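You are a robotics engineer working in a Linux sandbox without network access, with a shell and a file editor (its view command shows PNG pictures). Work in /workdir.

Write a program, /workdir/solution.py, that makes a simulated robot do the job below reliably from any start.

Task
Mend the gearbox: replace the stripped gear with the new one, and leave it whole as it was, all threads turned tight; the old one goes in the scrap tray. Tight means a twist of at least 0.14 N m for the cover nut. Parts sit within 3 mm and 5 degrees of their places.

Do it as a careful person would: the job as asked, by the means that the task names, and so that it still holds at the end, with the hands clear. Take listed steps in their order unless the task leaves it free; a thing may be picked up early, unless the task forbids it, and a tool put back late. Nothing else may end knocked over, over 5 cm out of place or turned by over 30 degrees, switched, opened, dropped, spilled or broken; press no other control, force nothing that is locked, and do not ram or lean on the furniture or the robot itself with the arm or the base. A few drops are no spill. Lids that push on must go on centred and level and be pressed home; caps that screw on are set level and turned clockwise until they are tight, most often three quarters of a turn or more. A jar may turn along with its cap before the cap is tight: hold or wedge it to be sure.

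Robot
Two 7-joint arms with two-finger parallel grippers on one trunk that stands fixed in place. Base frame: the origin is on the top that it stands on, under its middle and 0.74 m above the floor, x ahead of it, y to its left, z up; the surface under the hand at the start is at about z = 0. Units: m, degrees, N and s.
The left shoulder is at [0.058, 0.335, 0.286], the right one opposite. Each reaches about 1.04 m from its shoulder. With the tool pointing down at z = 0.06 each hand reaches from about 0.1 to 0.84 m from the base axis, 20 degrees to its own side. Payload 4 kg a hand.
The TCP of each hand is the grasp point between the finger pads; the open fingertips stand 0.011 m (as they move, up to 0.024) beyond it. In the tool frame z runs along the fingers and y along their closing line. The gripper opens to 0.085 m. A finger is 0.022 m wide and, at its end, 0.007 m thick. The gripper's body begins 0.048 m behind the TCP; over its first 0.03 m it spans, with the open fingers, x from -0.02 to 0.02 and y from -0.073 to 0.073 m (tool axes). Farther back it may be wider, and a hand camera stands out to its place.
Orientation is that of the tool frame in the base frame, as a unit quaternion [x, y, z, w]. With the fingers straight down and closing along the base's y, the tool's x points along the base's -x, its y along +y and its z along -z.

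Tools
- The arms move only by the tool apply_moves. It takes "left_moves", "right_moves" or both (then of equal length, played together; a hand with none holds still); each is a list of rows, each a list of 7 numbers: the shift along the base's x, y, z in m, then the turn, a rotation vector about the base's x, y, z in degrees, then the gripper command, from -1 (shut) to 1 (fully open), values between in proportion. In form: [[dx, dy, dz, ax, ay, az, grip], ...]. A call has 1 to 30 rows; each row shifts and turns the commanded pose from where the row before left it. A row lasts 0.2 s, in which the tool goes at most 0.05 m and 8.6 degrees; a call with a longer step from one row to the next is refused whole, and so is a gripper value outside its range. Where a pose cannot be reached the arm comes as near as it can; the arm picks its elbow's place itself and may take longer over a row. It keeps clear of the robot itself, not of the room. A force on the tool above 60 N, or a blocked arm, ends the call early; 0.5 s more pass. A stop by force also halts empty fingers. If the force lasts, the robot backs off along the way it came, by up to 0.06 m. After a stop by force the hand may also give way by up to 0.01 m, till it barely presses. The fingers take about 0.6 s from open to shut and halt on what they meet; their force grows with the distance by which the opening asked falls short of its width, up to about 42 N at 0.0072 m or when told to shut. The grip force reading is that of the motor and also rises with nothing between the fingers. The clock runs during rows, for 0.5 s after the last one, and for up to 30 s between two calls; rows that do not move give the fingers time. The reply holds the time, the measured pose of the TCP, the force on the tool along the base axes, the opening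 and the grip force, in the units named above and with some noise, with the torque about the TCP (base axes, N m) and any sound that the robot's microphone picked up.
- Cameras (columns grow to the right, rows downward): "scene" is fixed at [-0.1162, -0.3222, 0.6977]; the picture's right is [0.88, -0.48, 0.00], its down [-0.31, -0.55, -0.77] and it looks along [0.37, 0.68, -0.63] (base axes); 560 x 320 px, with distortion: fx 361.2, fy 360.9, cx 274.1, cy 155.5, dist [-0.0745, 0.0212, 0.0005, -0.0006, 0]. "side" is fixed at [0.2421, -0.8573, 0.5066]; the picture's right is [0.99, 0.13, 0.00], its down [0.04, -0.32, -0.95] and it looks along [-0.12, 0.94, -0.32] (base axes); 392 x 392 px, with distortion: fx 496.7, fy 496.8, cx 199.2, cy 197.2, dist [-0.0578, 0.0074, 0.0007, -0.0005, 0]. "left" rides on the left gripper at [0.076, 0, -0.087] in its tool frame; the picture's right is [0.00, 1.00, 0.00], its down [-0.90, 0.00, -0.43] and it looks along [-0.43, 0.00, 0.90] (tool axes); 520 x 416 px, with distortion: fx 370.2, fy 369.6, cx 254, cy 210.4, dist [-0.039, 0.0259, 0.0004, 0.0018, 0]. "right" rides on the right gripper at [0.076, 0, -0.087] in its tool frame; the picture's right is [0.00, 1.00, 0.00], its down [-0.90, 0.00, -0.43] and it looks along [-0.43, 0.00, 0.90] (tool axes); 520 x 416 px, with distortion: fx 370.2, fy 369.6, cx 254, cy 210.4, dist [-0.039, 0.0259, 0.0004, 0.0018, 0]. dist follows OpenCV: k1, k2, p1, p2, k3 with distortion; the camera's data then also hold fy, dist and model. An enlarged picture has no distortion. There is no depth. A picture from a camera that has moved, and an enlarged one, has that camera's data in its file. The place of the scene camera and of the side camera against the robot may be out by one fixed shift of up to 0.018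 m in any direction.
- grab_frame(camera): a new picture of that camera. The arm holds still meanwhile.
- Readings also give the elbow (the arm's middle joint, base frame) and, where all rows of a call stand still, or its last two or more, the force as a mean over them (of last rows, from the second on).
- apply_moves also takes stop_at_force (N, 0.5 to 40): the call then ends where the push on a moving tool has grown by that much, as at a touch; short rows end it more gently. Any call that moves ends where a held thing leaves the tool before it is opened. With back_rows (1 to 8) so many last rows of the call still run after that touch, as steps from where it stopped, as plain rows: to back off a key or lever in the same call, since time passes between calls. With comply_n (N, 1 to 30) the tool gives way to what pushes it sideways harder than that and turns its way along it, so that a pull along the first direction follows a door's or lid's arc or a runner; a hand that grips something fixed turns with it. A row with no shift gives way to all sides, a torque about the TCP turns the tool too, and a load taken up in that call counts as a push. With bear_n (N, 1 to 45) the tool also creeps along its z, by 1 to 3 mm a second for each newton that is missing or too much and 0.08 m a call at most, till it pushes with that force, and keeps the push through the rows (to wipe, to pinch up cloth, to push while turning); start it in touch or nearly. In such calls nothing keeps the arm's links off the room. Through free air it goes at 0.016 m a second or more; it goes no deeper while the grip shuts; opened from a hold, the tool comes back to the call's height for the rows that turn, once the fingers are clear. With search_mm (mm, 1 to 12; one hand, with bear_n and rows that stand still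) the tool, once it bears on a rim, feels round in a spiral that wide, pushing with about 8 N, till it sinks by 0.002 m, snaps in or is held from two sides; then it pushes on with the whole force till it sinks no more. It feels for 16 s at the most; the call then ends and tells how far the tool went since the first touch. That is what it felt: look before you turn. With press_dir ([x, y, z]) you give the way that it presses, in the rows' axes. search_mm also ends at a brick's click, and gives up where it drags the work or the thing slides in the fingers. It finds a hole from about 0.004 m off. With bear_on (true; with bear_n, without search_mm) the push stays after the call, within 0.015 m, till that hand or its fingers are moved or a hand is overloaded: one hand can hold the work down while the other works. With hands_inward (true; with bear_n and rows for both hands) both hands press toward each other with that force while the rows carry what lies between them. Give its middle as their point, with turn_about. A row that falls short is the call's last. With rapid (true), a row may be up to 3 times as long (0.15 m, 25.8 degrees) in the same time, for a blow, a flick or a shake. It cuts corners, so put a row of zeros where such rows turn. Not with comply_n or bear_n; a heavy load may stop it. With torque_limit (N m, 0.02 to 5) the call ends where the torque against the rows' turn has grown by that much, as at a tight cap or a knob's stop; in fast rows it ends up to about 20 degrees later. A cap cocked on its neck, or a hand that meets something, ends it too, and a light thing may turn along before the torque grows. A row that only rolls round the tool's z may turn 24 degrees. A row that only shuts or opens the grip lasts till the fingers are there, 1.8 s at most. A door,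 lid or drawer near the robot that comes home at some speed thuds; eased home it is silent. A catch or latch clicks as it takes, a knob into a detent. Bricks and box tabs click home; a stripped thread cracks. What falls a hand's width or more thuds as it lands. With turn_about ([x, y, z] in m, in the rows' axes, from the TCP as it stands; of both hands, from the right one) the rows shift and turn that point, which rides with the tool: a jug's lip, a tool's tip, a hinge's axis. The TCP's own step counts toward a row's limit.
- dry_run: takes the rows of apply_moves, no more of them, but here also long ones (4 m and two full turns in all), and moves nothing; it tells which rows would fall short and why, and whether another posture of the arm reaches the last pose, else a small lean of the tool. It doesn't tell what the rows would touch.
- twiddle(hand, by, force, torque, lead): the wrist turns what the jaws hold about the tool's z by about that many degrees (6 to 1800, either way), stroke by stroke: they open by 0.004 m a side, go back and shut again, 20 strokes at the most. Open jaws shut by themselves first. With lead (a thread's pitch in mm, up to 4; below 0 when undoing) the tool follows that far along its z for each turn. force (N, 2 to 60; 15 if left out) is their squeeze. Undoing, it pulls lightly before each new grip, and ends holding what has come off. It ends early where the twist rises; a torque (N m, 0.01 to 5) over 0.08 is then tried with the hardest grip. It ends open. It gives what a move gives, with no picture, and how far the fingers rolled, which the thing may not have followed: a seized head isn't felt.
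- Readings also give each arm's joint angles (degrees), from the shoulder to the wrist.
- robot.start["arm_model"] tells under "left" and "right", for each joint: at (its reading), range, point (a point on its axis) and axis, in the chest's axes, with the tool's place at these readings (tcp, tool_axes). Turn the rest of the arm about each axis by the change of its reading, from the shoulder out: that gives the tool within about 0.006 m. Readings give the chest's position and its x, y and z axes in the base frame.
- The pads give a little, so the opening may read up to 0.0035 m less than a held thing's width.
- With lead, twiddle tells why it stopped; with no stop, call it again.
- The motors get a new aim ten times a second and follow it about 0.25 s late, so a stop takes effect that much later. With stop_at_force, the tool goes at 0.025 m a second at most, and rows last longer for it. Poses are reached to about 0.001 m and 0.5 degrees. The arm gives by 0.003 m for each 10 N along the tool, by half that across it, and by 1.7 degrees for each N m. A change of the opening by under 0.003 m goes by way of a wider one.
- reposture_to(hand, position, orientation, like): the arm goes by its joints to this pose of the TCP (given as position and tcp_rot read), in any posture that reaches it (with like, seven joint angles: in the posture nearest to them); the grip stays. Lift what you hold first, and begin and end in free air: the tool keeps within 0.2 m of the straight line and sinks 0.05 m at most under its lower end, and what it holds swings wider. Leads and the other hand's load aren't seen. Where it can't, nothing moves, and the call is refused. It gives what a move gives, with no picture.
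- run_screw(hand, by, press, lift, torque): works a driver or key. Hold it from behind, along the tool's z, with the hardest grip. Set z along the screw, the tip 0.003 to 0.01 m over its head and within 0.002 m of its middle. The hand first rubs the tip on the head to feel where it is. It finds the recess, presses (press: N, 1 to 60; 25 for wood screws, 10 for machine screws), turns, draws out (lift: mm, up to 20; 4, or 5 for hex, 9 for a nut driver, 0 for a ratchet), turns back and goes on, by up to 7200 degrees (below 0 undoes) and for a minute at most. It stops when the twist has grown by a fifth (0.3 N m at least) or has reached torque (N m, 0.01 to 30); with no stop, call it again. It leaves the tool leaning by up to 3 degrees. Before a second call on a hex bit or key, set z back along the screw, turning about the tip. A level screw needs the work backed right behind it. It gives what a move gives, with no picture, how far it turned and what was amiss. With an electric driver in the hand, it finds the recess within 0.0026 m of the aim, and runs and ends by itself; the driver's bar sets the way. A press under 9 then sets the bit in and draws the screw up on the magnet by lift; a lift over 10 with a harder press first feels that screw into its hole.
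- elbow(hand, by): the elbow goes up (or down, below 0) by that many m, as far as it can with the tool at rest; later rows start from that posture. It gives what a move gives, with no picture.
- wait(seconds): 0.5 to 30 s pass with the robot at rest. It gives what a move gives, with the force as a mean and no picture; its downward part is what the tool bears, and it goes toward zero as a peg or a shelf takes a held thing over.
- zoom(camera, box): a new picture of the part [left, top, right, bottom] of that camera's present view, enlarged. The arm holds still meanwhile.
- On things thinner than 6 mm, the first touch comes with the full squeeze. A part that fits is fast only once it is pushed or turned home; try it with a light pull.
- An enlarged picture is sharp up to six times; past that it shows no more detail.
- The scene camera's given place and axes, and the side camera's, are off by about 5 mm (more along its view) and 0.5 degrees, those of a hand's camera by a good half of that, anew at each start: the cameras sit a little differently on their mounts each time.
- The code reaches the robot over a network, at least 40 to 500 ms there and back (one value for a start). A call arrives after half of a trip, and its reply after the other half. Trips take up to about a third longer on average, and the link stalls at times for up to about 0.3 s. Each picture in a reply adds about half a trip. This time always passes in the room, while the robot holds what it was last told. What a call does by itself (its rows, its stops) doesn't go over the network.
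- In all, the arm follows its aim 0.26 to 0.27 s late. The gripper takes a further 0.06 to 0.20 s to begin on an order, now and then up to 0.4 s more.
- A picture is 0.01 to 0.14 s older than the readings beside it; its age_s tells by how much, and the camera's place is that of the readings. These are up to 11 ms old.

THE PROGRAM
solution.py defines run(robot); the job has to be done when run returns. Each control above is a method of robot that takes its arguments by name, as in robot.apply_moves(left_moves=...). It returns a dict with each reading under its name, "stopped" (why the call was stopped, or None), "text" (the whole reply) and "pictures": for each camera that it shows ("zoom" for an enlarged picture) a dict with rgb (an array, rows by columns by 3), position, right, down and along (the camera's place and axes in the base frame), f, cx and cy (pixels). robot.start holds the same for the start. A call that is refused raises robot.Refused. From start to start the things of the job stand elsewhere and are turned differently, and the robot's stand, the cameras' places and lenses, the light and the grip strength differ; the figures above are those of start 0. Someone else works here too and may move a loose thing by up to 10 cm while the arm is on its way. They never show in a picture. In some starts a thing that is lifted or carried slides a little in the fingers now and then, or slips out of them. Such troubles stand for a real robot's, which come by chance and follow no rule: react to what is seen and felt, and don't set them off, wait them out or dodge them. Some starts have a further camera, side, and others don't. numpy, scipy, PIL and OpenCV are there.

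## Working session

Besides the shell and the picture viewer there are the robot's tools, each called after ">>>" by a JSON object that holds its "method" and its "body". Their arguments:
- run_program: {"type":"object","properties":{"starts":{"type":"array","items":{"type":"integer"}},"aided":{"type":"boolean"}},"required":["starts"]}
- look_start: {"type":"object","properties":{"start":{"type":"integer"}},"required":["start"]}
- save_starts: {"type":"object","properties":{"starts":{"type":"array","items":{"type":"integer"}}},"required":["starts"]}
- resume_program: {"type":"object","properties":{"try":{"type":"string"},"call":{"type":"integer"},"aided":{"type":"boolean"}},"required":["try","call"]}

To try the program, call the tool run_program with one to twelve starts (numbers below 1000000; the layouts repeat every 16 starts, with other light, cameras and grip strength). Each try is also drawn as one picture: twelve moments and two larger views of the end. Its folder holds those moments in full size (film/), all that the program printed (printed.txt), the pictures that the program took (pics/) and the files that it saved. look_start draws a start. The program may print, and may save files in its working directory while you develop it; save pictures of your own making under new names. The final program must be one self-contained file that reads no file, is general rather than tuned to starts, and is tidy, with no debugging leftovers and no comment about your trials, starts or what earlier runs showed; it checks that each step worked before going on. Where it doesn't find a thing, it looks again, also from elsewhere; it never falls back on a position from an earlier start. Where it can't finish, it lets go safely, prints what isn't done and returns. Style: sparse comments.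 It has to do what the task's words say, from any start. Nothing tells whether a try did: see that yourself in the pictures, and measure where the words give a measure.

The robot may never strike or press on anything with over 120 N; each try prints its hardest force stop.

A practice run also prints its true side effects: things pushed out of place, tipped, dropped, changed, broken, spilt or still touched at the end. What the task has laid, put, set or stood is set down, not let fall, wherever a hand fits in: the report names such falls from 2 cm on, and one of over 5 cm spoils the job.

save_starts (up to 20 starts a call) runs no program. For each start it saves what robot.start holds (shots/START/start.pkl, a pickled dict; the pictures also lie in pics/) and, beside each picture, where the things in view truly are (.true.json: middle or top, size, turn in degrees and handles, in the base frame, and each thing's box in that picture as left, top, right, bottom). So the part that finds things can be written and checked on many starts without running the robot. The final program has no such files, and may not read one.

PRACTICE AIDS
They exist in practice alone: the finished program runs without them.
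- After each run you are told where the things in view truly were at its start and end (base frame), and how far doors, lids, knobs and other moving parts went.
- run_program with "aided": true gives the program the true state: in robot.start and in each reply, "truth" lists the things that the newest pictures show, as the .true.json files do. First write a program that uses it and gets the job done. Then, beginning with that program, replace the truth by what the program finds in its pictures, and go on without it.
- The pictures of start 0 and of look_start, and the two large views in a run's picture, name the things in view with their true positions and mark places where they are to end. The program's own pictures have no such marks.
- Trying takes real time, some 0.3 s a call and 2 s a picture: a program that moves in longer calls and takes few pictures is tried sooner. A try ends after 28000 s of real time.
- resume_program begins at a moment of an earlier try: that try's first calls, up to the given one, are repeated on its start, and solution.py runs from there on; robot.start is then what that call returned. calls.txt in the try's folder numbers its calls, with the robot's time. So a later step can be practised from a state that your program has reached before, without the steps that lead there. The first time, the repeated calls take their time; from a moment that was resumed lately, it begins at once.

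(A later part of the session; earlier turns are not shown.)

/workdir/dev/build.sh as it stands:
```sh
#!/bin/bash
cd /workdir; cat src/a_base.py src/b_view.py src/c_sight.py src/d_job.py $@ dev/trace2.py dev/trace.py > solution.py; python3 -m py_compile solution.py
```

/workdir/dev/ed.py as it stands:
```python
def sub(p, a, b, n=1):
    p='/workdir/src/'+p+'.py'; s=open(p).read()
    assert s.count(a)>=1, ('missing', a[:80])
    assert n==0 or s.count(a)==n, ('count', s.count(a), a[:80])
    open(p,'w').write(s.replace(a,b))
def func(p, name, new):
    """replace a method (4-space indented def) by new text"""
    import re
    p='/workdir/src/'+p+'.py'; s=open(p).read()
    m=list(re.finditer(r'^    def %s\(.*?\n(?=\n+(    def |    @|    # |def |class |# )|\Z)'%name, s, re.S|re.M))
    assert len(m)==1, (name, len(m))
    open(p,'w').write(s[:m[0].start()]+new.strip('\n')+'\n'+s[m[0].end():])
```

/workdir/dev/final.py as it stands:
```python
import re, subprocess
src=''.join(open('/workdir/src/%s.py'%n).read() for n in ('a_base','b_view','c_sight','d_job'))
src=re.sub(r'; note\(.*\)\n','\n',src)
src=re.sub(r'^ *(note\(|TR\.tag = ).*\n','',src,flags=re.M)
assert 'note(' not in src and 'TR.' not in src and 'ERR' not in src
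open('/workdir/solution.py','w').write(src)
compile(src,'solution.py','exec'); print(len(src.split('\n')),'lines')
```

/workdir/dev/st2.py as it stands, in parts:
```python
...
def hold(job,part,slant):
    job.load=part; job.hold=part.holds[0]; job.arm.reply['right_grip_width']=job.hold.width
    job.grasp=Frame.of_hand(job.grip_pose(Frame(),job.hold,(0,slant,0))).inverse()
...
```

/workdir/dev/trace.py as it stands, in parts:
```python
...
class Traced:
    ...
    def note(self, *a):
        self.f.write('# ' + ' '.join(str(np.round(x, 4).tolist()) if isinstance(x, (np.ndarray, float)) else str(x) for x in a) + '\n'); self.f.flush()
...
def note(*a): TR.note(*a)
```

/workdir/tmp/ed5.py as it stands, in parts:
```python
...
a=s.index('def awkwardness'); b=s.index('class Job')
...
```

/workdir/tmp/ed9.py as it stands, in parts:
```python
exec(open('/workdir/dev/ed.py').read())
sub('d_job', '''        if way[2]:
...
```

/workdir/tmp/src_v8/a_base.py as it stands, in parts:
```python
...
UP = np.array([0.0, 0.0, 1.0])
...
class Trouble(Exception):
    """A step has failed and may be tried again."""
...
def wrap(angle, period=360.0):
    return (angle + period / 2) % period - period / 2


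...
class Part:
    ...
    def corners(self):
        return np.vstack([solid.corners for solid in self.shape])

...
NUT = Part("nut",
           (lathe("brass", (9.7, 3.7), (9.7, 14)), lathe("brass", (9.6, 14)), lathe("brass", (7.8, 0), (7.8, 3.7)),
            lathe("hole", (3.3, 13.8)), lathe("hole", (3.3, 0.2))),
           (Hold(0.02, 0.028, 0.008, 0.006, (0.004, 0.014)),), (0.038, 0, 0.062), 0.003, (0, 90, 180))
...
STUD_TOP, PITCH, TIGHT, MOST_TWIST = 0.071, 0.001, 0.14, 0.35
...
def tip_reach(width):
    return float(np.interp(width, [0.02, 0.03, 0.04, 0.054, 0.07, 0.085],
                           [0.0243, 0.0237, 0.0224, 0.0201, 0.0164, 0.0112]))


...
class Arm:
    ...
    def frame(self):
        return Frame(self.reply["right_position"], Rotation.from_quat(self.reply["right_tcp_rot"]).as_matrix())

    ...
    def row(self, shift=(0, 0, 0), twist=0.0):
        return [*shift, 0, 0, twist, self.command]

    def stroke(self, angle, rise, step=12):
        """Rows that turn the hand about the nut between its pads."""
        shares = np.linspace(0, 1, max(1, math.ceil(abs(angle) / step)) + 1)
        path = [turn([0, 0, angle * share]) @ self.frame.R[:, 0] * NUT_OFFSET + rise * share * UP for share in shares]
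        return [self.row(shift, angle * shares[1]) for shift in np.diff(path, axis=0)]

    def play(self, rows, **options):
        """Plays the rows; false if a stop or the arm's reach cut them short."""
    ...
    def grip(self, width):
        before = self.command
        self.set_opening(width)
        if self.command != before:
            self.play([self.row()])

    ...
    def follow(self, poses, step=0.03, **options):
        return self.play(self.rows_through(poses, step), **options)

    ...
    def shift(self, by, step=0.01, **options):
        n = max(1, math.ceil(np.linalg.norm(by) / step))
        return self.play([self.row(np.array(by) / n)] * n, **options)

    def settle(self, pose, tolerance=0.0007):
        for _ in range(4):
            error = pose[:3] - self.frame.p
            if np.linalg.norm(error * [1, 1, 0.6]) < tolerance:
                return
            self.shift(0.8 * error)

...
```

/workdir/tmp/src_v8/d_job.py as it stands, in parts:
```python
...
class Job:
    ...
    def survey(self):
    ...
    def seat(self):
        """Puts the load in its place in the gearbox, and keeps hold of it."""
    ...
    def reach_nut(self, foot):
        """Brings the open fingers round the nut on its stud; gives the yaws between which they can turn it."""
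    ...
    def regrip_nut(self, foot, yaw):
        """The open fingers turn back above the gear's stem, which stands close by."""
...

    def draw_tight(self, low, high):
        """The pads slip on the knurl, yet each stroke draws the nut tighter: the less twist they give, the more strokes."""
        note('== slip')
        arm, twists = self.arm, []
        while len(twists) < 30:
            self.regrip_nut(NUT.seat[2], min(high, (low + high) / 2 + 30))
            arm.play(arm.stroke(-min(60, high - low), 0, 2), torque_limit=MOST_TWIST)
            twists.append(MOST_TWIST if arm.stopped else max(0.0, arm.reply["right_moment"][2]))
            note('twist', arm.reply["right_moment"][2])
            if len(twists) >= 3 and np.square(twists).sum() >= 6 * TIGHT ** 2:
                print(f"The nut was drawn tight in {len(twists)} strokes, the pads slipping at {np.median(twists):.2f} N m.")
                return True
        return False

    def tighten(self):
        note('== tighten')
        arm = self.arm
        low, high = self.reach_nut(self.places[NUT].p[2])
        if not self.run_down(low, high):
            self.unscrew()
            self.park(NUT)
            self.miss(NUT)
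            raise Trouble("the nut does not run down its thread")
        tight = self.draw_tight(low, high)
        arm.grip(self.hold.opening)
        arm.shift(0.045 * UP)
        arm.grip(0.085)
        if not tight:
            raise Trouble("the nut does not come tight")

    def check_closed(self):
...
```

```bash
cd /workdir; f(){ sed -E 's/right joints allow.*\]( \|)?//; s/\[160, 22[78], 69\]//; s/; the commanded.*//; s/E\[[^]]*\]//; s/forme\[[^]]*\] y-[0-9]+ t0//g' runs/$1/log.txt; }; f 070_start137 | tail -9 | cut -c1-230; echo; f 070_start141 | sed -n '52,80p' | cut -c1-170
```

```text
105 app1 t179.4 [158.4 227.6 101.6] y-240.0 l0.0 F[0.4, -0.3, -0.2] M[-0.01, -0.01, 0.01] w10.1 g0   
106 app1 t180.4 [160.5 227.6 102.5] y-240.0 l0.0 F[-0.3, -0.3, -0.3] M[-0.04, 0.01, -0.02] w10.1 g0   
107 app1 t181.4 [160.3 227.5 102.3] y-240.0 l0.0 F[-0.1, 0.3, -0.5] M[0.0, -0.01, -0.06] w10.1 g0   
108 app10 t184.2 [160.9 227.9 100.0] y-239.9 l-0.6 F[0.6, -1.2, 44.6] M[-0.14, 0.08, -0.03] w10.3 g4 bear=45,comp=1.5  
109 app12 t187.7 [162.7 228.3 100.4] y-251.6 l-0.5 F[0.0, 0.3, 0.0] M[0.02, -0.02, -0.01] w8.3 g0 bear=45,comp=1.5  stops so far: 1, the hardest at 60 N | stopped in row 12 (right hand): the force on the tool passed its limit at 6
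110 app3 t189.1 [163.5 228.0 125.1] y-251.6 l-0.7 F[-0.1, -0.5, -0.6] M[-0.03, -0.01, 0.01] w8.3 g0    stops so far: 1, the hardest at 60 N
111 app2 t190.3 [160.2 228.0 113.4] y-240.0 l0.3 F[-0.1, -0.5, 0.0] M[-0.02, -0.02, 0.0] w8.3 g0    stops so far: 1, the hardest at 60 N
112 app6 t192.3 [158.4 228.7 221.0] y-240.1 l0.2 F[0.5, -1.2, -0.1] M[0.04, 0.02, 0.03] w8.3 g0   stops so far: 1, the hardest at 60 N
113 app1 t193.8 [158.4 229.2 220.9] y-240.1 l0.2 F[-0.4, -0.2, -0.7] M[0.0, -0.03, -0.04] w85.1 g0   stops so far: 1, the hardest at 60 N

48 app1 t54.5 [159.8 226.4 90.2] y-269.8 l-0.1 F[0.2, -0.5, 0.1] M[0.02, -0.01, 0.01] w27.9 g0   
49 app3 t55.7 [161.1 225.8 119.0] y-269.8 l-0.1 F[0.9, -0.1, 0.0] M[-0.03, 0.0, -0.01] w27.9 g0   
50 app1 t56.9 [160.9 225.8 118.9] y-269.8 l-0.1 F[0.1, -0.4, 0.3] M[-0.03, -0.01, 0.0] w0.0 g17   
51 app4 t58.3 [159.8 228.9 113.3] y-240.0 l0.1 F[0.4, 0.8, 0.6] M[0.0, 0.0, 0.03] w0.0 g18   
52 app3 t59.5 [159.1 227.9 101.4] y-240.3 l0.2 F[0.0, 0.3, -0.2] M[0.03, -0.03, -0.03] w0.0 g17   
53 app1 t60.3 [159.2 228.1 101.9] y-240.3 l0.2 F[0.2, 0.8, 0.4] M[0.0, 0.01, 0.0] w0.0 g17   
54 app10 t62.9 [159.4 228.4 99.9] y-240.1 l0.1 F[0.8, -0.5, 43.5] M[-0.08, 0.03, -0.06] w0.0 g12 bear=45,comp=1.5  
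55 app12 t65.9 [159.9 228.3 99.8] y-251.7 l-0.2 F[0.2, 2.5, 44.3] M[-0.08, -0.03, 0.24] w0.0 g12 bear=45,comp=1.5  nut y-100 t0 
56 app12 t68.9 [160.3 228.6 99.8] y-263.8 l0.2 F[1.1, 0.3, 45.0] M[0.06, -0.01, 0.19] w0.0 g12 bear=45,comp=1.5  nut y-102 t0 
57 app12 t71.9 [160.8 229.0 99.7] y-275.8 l-0.1 F[0.5, 2.3, 47.0] M[-0.04, -0.11, 0.29] w0.0 g13 bear=45,comp=1.5  nut y-103 t0 
58 app3 t73.1 [158.7 222.1 100.0] y-276.2 l1.2 F[1.1, 5.0, 8.0] M[0.18, -0.01, -0.02] w0.0 g12   
59 app5 t74.7 [159.2 222.8 108.1] y-240.1 l1.1 F[0.0, -0.1, -0.2] M[-0.01, 0.03, -0.03] w0.0 g17   
60 app8 t76.9 [160.4 229.1 111.2] y-180.0 l0.1 F[0.5, -0.7, -0.6] M[-0.02, -0.01, 0.02] w0.0 g17   
61 app2 t77.9 [158.5 228.0 102.5] y-180.0 l0.1 F[0.5, -0.5, 0.2] M[0.05, 0.0, 0.01] w0.0 g17   
62 app1 t78.7 [159.7 228.1 102.0] y-180.0 l0.1 F[-0.7, 0.2, -0.3] M[0.0, 0.03, -0.02] w0.0 g16   
63 app10 t81.3 [159.9 228.3 100.0] y-179.9 l0.0 F[-0.3, -0.6, 44.3] M[-0.11, 0.01, -0.18] w0.0 g12 bear=45,comp=1.5  
64 app12 t84.3 [160.4 228.4 100.0] y-191.7 l-0.2 F[0.0, 0.3, 45.4] M[-0.12, 0.03, 0.26] w0.0 g12 bear=45,comp=1.5  nut y-104 t0 
65 app12 t87.3 [160.9 229.1 99.9] y-203.4 l-0.2 F[0.6, 1.3, 45.2] M[-0.01, -0.01, 0.17] w0.0 g12 bear=45,comp=1.5  nut y-105 t0 
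66 app12 t90.3 [161.4 229.3 99.9] y-215.4 l-0.2 F[0.9, 2.2, 45.2] M[-0.02, -0.06, 0.28] w0.0 g12 bear=45,comp=1.5  
67 app3 t91.5 [159.1 221.4 99.8] y-215.9 l0.2 F[2.1, 3.1, 8.6] M[0.12, 0.01, -0.03] w0.0 g16   
68 app5 t93.1 [158.9 224.9 106.4] y-180.1 l0.1 F[-0.4, 0.0, -0.2] M[0.02, 0.01, 0.0] w0.0 g17   
69 app8 t95.3 [158.9 227.1 111.6] y-119.9 l0.2 F[0.4, -0.4, 0.5] M[0.0, -0.01, 0.01] w0.0 g18   
70 app2 t96.3 [160.0 227.5 102.2] y-120.0 l0.1 F[-0.6, 0.1, -0.2] M[0.0, -0.06, 0.0] w0.0 g17   
71 app10 t98.9 [160.0 228.1 100.0] y-120.1 l0.1 F[1.3, 0.8, 44.8] M[-0.04, 0.03, 0.08] w0.0 g12 bear=45,comp=1.5  
72 app12 t101.9 [160.3 228.4 100.0] y-131.5 l-0.0 F[0.7, 1.2, 45.0] M[-0.03, -0.08, 0.32] w0.0 g13 bear=45,comp=1.5  nut y-106 t0 
73 app12 t104.9 [160.6 228.6 99.7] y-143.5 l-0.1 F[2.4, 1.7, 43.9] M[-0.04, -0.04, 0.17] w0.0 g12 bear=45,comp=1.5  nut y-107 t0 
74 app12 t107.9 [161.1 228.9 99.7] y-155.6 l-0.4 F[1.9, 1.7, 46.3] M[0.0, -0.19, 0.26] w0.0 g12 bear=45,comp=1.5  nut y-108 t0 
75 app3 t109.1 [159.4 221.9 99.8] y-156.0 l-1.1 F[2.2, 4.6, 9.1] M[0.14, -0.15, 0.02] w0.0 g17   
76 app5 t110.7 [158.2 223.3 106.3] y-120.1 l-0.5 F[-0.3, -0.5, -0.4] M[0.03, 0.02, 0.0] w0.0 g17   
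```

```bash
cd /workdir; cat > tmp/e1.py <<'EOF'
exec(open('/workdir/dev/ed.py').read())
func('d_job', 'draw_tight', '''    def draw_tight(self, low, high):
        """The pads slip on the knurl, yet each stroke draws the nut tighter: the less twist they give, the more strokes."""
        note('== slip')
        arm, twists = self.arm, []
        while len(twists) < 3 or len(twists) < 30 and np.square(twists).sum() < 6 * TIGHT ** 2:
            self.regrip_nut(NUT.seat[2], min(high, (low + high) / 2 + 30))
            arm.play(arm.stroke(-min(60, high - low), 0, 2), torque_limit=MOST_TWIST)
            twists.append(MOST_TWIST if arm.stopped else max(0.0, arm.reply["right_moment"][2]))
            note('twist', arm.reply["right_moment"][2])
        arm.grip(self.hold.opening)
        arm.shift(0.045 * UP)
        return np.median(twists)

    def twist_top(self, yaw, push):
        """Pressed on the nut's top, the shut fingers twist harder than a weak grip can. Gives the twist."""
        arm, top, twists = self.arm, self.box(NUT.seat) + NUT.corners[:, 2].max() * UP, np.zeros(4)
        pose = np.r_[top + (tip_reach(0) + 0.003) * UP, yaw, 0, 0]
        arm.grip(0.0)
        if arm.follow([pose], 0.005, stop_at_force=4):
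            arm.settle(pose)
            for k, angle in enumerate((0, -1, -1, -1)):
                if not arm.play([arm.row(twist=angle)] * 10, bear_n=push, comply_n=1.5) or arm.width > 0.004:
                    break
                twists[k] = arm.reply["right_moment"][2] + np.cross(arm.frame.p - top, arm.reply["right_contact_force"])[2]
            else:
                arm.play([arm.row()] * 12, bear_n=1, comply_n=1.5)
        note('top twists', push, twists)
        arm.shift((pose[2] + 0.03 - arm.pose[2]) * UP)
        return np.median(twists[1:])
''')
sub('d_job', '''        tight = self.draw_tight(low, high)
        arm.grip(self.hold.opening)
        arm.shift(0.045 * UP)
        arm.grip(0.085)
        if not tight:
            raise Trouble("the nut does not come tight")
''', '''        twist = self.draw_tight(low, high)
        for push in (38, 44):
            if twist < TIGHT + 0.02:
                twist = max(twist, self.twist_top(low + 45, push))
        arm.grip(0.085)
        if twist < TIGHT:
            raise Trouble("the nut does not come tight")
        print(f"The nut is tightened with {twist:.2f} N m.")
''')
EOF
python3 tmp/e1.py; cat > dev/x10.py <<'EOF'

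def work(self):
    self.survey(); arm = self.arm
    low, high = self.reach_nut(NUT.seat[2])
    self.regrip_nut(NUT.seat[2], low); arm.play(arm.stroke(high - low, 0.0004, 6))
    regrip, seq, top = self.regrip_nut, [], self.twist_top
    ang = lambda: '%.0f' % wrap(-90 - TR.truth['nut']['yaw'])
    def again(*a):
        seq.append(ang()); regrip(*a); again.g = arm.reply['right_grasp_force']
    def press(*a):
        seq.append(ang()); t = top(*a); seq.append('top%d=%.2f' % (a[1], t)); return t
    self.regrip_nut, self.twist_top = again, press
    self.tighten()
    seq.append('END')
    for _ in range(3): press(low + 45, 38)
    print('g%.0f' % again.g, *seq, ang())
Job.work = work
EOF
dev/build.sh dev/x10.py; sed -n '/def draw_tight/,/def check_closed/p' src/d_job.py
```

```text
    def draw_tight(self, low, high):
        """The pads slip on the knurl, yet each stroke draws the nut tighter: the less twist they give, the more strokes."""
        note('== slip')
        arm, twists = self.arm, []
        while len(twists) < 3 or len(twists) < 30 and np.square(twists).sum() < 6 * TIGHT ** 2:
            self.regrip_nut(NUT.seat[2], min(high, (low + high) / 2 + 30))
            arm.play(arm.stroke(-min(60, high - low), 0, 2), torque_limit=MOST_TWIST)
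            twists.append(MOST_TWIST if arm.stopped else max(0.0, arm.reply["right_moment"][2]))
            note('twist', arm.reply["right_moment"][2])
        arm.grip(self.hold.opening)
        arm.shift(0.045 * UP)
        return np.median(twists)

    def twist_top(self, yaw, push):
        """Pressed on the nut's top, the shut fingers twist harder than a weak grip can. Gives the twist."""
        arm, top, twists = self.arm, self.box(NUT.seat) + NUT.corners[:, 2].max() * UP, np.zeros(4)
        pose = np.r_[top + (tip_reach(0) + 0.003) * UP, yaw, 0, 0]
        arm.grip(0.0)
        if arm.follow([pose], 0.005, stop_at_force=4):
            arm.settle(pose)
            for k, angle in enumerate((0, -1, -1, -1)):
                if not arm.play([arm.row(twist=angle)] * 10, bear_n=push, comply_n=1.5) or arm.width > 0.004:
                    break
                twists[k] = arm.reply["right_moment"][2] + np.cross(arm.frame.p - top, arm.reply["right_contact_force"])[2]
            else:
                arm.play([arm.row()] * 12, bear_n=1, comply_n=1.5)
        note('top twists', push, twists)
        arm.shift((pose[2] + 0.03 - arm.pose[2]) * UP)
        return np.median(twists[1:])

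    def tighten(self):
        note('== tighten')
        arm = self.arm
        low, high = self.reach_nut(self.places[NUT].p[2])
        if not self.run_down(low, high):
            self.unscrew()
            self.park(NUT)
            self.miss(NUT)
            raise Trouble("the nut does not run down its thread")
        twist = self.draw_tight(low, high)
        for push in (38, 44):
            if twist < TIGHT + 0.02:
                twist = max(twist, self.twist_top(low + 45, push))
        arm.grip(0.085)
        if twist < TIGHT:
            raise Trouble("the nut does not come tight")
        print(f"The nut is tightened with {twist:.2f} N m.")

    def check_closed(self):
```

>>> {"method": "run_program", "body": {"starts": [137,141,1,144,124,127], "aided": true}}

```text
start 137: the program ran to its end; ended at 340 s after 157 calls; force stops 0; side effects: none; picture: runs/071_start137/film.png
truly, at the start (base frame, m): new gear middle [0.041, 0.111, 0.024], turned -163.0 degrees; clutch spindle middle [0.16, 0.173, 0.057], turned -90.0 degrees; gear cover middle [0.16, 0.19, 0.058], turned -90.0 degrees; cover nut middle [0.16, 0.228, 0.069], turned -90.0 degrees; stripped gear middle [0.16, 0.197, 0.046], turned -90.0 degrees; scrap tray top [0.14, 0.022, 0.004], turned -74.0 degrees; gearbox leaflet middle [0.36, 0.202, 0.133], turned -92.0 degrees; scrap tray middle [0.14, 0.022, 0.013], turned -74.0 degrees; former cheek middle [0.213, -0.192, 0.02], turned -88.0 degrees; gear block middle [0.17, 0.335, 0.009], turned -90.0 degrees
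truly, at the end (base frame, m): new gear middle [0.041, 0.111, 0.024], turned -163.0 degrees; clutch spindle middle [0.16, 0.173, 0.057], turned -90.0 degrees; gear cover middle [0.16, 0.19, 0.058], turned -90.0 degrees; cover nut middle [0.16, 0.228, 0.069], turned -111.0 degrees; stripped gear middle [0.16, 0.197, 0.046], turned -71.0 degrees; scrap tray top [0.14, 0.022, 0.004], turned -74.0 degrees; gearbox leaflet middle [0.36, 0.202, 0.133], turned -92.0 degrees; gear block middle [0.17, 0.335, 0.009], turned -90.0 degrees; scrap tray middle [0.14, 0.022, 0.013], turned -74.0 degrees
The nut is tightened with 0.24 N m.
g28 168 -2 -3 11 12 14 15 16 17 17 18 19 19 20 20 21 top38=0.24 END 21 top38=0.20 21 top38=0.19 21 top38=0.23 21
The gearbox is mended.
sim 340 s, real 569 s, 157 calls

start 141: the program ran to its end; ended at 316 s after 163 calls; force stops 0; side effects: none; picture: runs/071_start141/film.png
truly, at the start (base frame, m): new gear middle [0.245, 0.164, 0.024], turned -144.0 degrees; clutch spindle middle [0.16, 0.173, 0.057], turned -90.0 degrees; gear cover middle [0.16, 0.19, 0.058], turned -90.0 degrees; cover nut middle [0.16, 0.228, 0.069], turned -90.0 degrees; scrap tray top [0.169, 0.017, 0.004], turned -91.0 degrees; gearbox leaflet middle [0.384, 0.19, 0.133], turned -90.0 degrees; scrap tray middle [0.169, 0.017, 0.013], turned -91.0 degrees; former cheek middle [0.213, -0.192, 0.02], turned -88.0 degrees
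truly, at the end (base frame, m): new gear middle [0.245, 0.164, 0.024], turned -144.0 degrees; clutch spindle middle [0.16, 0.173, 0.057], turned -90.0 degrees; gear cover middle [0.16, 0.19, 0.058], turned -90.0 degrees; cover nut middle [0.16, 0.228, 0.069], turned -110.0 degrees; stripped gear middle [0.16, 0.197, 0.046], turned -90.0 degrees; scrap tray top [0.169, 0.017, 0.004], turned -91.0 degrees; gear block middle [0.17, 0.335, 0.009], turned -90.0 degrees; gearbox leaflet middle [0.384, 0.19, 0.133], turned -90.0 degrees; scrap tray middle [0.169, 0.017, 0.013], turned -91.0 degrees
The nut is tightened with 0.19 N m.
g22 168 -2 -4 10 11 12 13 14 15 16 17 17 18 19 19 20 top38=0.19 END 20 top38=0.20 20 top38=0.22 20 top38=0.24 20
The gearbox is mended.
sim 316 s, real 539 s, 163 calls

start 1: the program ran to its end; ended at 336 s after 150 calls; force stops 0; side effects: none; picture: runs/071_start1/film.png
truly, at the start (base frame, m): new gear middle [0.239, 0.323, 0.024], turned 78.0 degrees; clutch spindle middle [0.16, 0.173, 0.057], turned -90.0 degrees; gear cover middle [0.16, 0.19, 0.058], turned -90.0 degrees; cover nut middle [0.16, 0.228, 0.069], turned -90.0 degrees; stripped gear middle [0.16, 0.197, 0.046], turned -90.0 degrees; scrap tray top [0.011, 0.18, 0.004], turned 171.0 degrees; gearbox leaflet middle [0.39, 0.182, 0.133], turned -89.0 degrees; gear block middle [0.17, 0.335, 0.009], turned -90.0 degrees; former cheek middle [0.213, -0.192, 0.02], turned -88.0 degrees
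truly, at the end (base frame, m): new gear middle [0.239, 0.323, 0.024], turned 78.0 degrees; clutch spindle middle [0.16, 0.173, 0.057], turned -90.0 degrees; gear cover middle [0.16, 0.19, 0.058], turned -90.0 degrees; cover nut middle [0.16, 0.228, 0.069], turned -111.0 degrees; stripped gear middle [0.16, 0.197, 0.046], turned -65.0 degrees; scrap tray top [0.011, 0.18, 0.004], turned 171.0 degrees; gear block middle [0.17, 0.335, 0.009], turned -90.0 degrees; scrap tray middle [0.011, 0.18, 0.013], turned 171.0 degrees; gearbox leaflet middle [0.39, 0.182, 0.133], turned -89.0 degrees
The nut is tightened with 0.22 N m.
g22 168 -1 10 11 13 14 15 16 16 17 18 19 19 20 20 top38=0.22 END 20 top38=0.18 21 top38=0.25 21 top38=0.21 21
The gearbox is mended.
sim 336 s, real 582 s, 150 calls

start 144: the program ran to its end; ended at 233 s after 112 calls; force stops 0; side effects: none; picture: runs/071_start144/film.png
truly, at the start (base frame, m): new gear middle [0.262, 0.419, 0.024], turned -95.0 degrees; clutch spindle middle [0.16, 0.173, 0.057], turned -90.0 degrees; gear cover middle [0.16, 0.19, 0.058], turned -90.0 degrees; cover nut middle [0.16, 0.228, 0.069], turned -90.0 degrees; stripped gear middle [0.16, 0.197, 0.046], turned -90.0 degrees; scrap tray top [0.177, 0.039, 0.004], turned -106.0 degrees; gearbox leaflet middle [0.391, 0.153, 0.133], turned -89.0 degrees; scrap tray middle [0.177, 0.039, 0.013], turned -106.0 degrees; former cheek middle [0.213, -0.192, 0.02], turned -88.0 degrees; gear block middle [0.17, 0.335, 0.009], turned -90.0 degrees; former cheek middle [0.125, -0.192, 0.02], turned -90.0 degrees; cheek rest middle [0.125, -0.192, 0.009], turned -90.0 degrees
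truly, at the end (base frame, m): new gear middle [0.262, 0.419, 0.024], turned -95.0 degrees; clutch spindle middle [0.16, 0.173, 0.057], turned -90.0 degrees; gear cover middle [0.16, 0.19, 0.058], turned -90.0 degrees; cover nut middle [0.16, 0.228, 0.069], turned -118.0 degrees; stripped gear middle [0.16, 0.197, 0.046], turned -89.0 degrees; scrap tray top [0.177, 0.039, 0.004], turned -106.0 degrees; gear block middle [0.17, 0.335, 0.009], turned -90.0 degrees; gearbox leaflet middle [0.391, 0.153, 0.133], turned -89.0 degrees; scrap tray middle [0.177, 0.039, 0.013], turned -106.0 degrees
The nut is tightened with 0.18 N m.
g41 168 0 3 22 25 27 END 29 top38=0.23 29 top38=0.22 29 top38=0.23 28
The gearbox is mended.
sim 232 s, real 405 s, 112 calls

start 124: the program ran to its end; ended at 263 s after 129 calls; force stops 0; side effects: none; picture: runs/071_start124/film.png
truly, at the start (base frame, m): new gear middle [0.264, 0.421, 0.024], turned 65.0 degrees; clutch spindle middle [0.16, 0.173, 0.057], turned -90.0 degrees; gear cover middle [0.16, 0.19, 0.058], turned -90.0 degrees; cover nut middle [0.16, 0.228, 0.069], turned -90.0 degrees; stripped gear middle [0.16, 0.197, 0.046], turned -90.0 degrees; scrap tray top [0.189, 0.03, 0.004], turned -87.0 degrees; gearbox leaflet middle [0.357, 0.138, 0.133], turned -92.0 degrees; scrap tray middle [0.189, 0.03, 0.013], turned -87.0 degrees; former cheek middle [0.213, -0.192, 0.02], turned -88.0 degrees; gear block middle [0.17, 0.335, 0.009], turned -90.0 degrees; former cheek middle [0.125, -0.192, 0.02], turned -90.0 degrees; cheek rest middle [0.125, -0.192, 0.009], turned -90.0 degrees
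truly, at the end (base frame, m): new gear middle [0.264, 0.421, 0.024], turned 65.0 degrees; clutch spindle middle [0.16, 0.173, 0.057], turned -90.0 degrees; gear cover middle [0.16, 0.19, 0.058], turned -90.0 degrees; cover nut middle [0.16, 0.228, 0.069], turned -117.0 degrees; stripped gear middle [0.16, 0.197, 0.046], turned -87.0 degrees; scrap tray top [0.189, 0.03, 0.004], turned -87.0 degrees; gear block middle [0.17, 0.335, 0.009], turned -90.0 degrees; gearbox leaflet middle [0.357, 0.138, 0.133], turned -92.0 degrees; scrap tray middle [0.189, 0.03, 0.013], turned -87.0 degrees
The nut is tightened with 0.20 N m.
g42 168 -1 19 21 23 25 26 28 top38=0.20 END 28 top38=0.23 28 top38=0.21 28 top38=0.26 27
The gearbox is mended.
sim 263 s, real 441 s, 129 calls

start 127: the program ran to its end; ended at 212 s after 101 calls; force stops 0; side effects: none; picture: runs/071_start127/film.png
truly, at the start (base frame, m): new gear middle [0.06, 0.141, 0.024], turned 34.0 degrees; clutch spindle middle [0.16, 0.173, 0.057], turned -90.0 degrees; gear cover middle [0.16, 0.19, 0.058], turned -90.0 degrees; cover nut middle [0.16, 0.228, 0.069], turned -90.0 degrees; stripped gear middle [0.16, 0.197, 0.046], turned -90.0 degrees; scrap tray top [0.13, 0.023, 0.004], turned -67.0 degrees; gearbox leaflet middle [0.362, 0.169, 0.133], turned -96.0 degrees; scrap tray middle [0.13, 0.023, 0.013], turned -67.0 degrees; coil former leaflet middle [0.384, -0.36, 0.133], turned -90.0 degrees; former cheek middle [0.125, -0.192, 0.02], turned -90.0 degrees; gear block middle [0.17, 0.335, 0.009], turned -90.0 degrees; cheek rest middle [0.125, -0.192, 0.009], turned -90.0 degrees
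truly, at the end (base frame, m): new gear middle [0.06, 0.141, 0.024], turned 34.0 degrees; clutch spindle middle [0.16, 0.173, 0.057], turned -90.0 degrees; gear cover middle [0.16, 0.19, 0.058], turned -90.0 degrees; cover nut middle [0.16, 0.228, 0.069], turned -117.0 degrees; stripped gear middle [0.16, 0.197, 0.046], turned -74.0 degrees; scrap tray top [0.13, 0.023, 0.004], turned -67.0 degrees; gear block middle [0.17, 0.335, 0.009], turned -90.0 degrees; gearbox leaflet middle [0.362, 0.169, 0.133], turned -96.0 degrees; scrap tray middle [0.13, 0.023, 0.013], turned -67.0 degrees
The nut is tightened with 0.18 N m.
g40 168 -1 21 24 26 END 28 top38=0.22 28 top38=0.24 28 top38=0.24 27
The gearbox is mended.
sim 212 s, real 374 s, 101 calls
```

```bash
cd /workdir && python3 dev/final.py && python3 dev/unused.py; cp solution.py tmp/clean_v4.py; cp -r src tmp/src_v9; wc -l solution.py; awk 'length>130' solution.py | wc -l; python3 -c "import ast;ast.parse(open('solution.py').read())"; grep -n "open(\|truth\|trace\|log(" solution.py | head -20
```

```text
1978 lines
undefined? search {'FINE'}
longest 130 over120 0
1977 solution.py
0
479:    return np.log(cv2.GaussianBlur(rgb.astype(np.float32), (0, 0), blur) + 6)
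```

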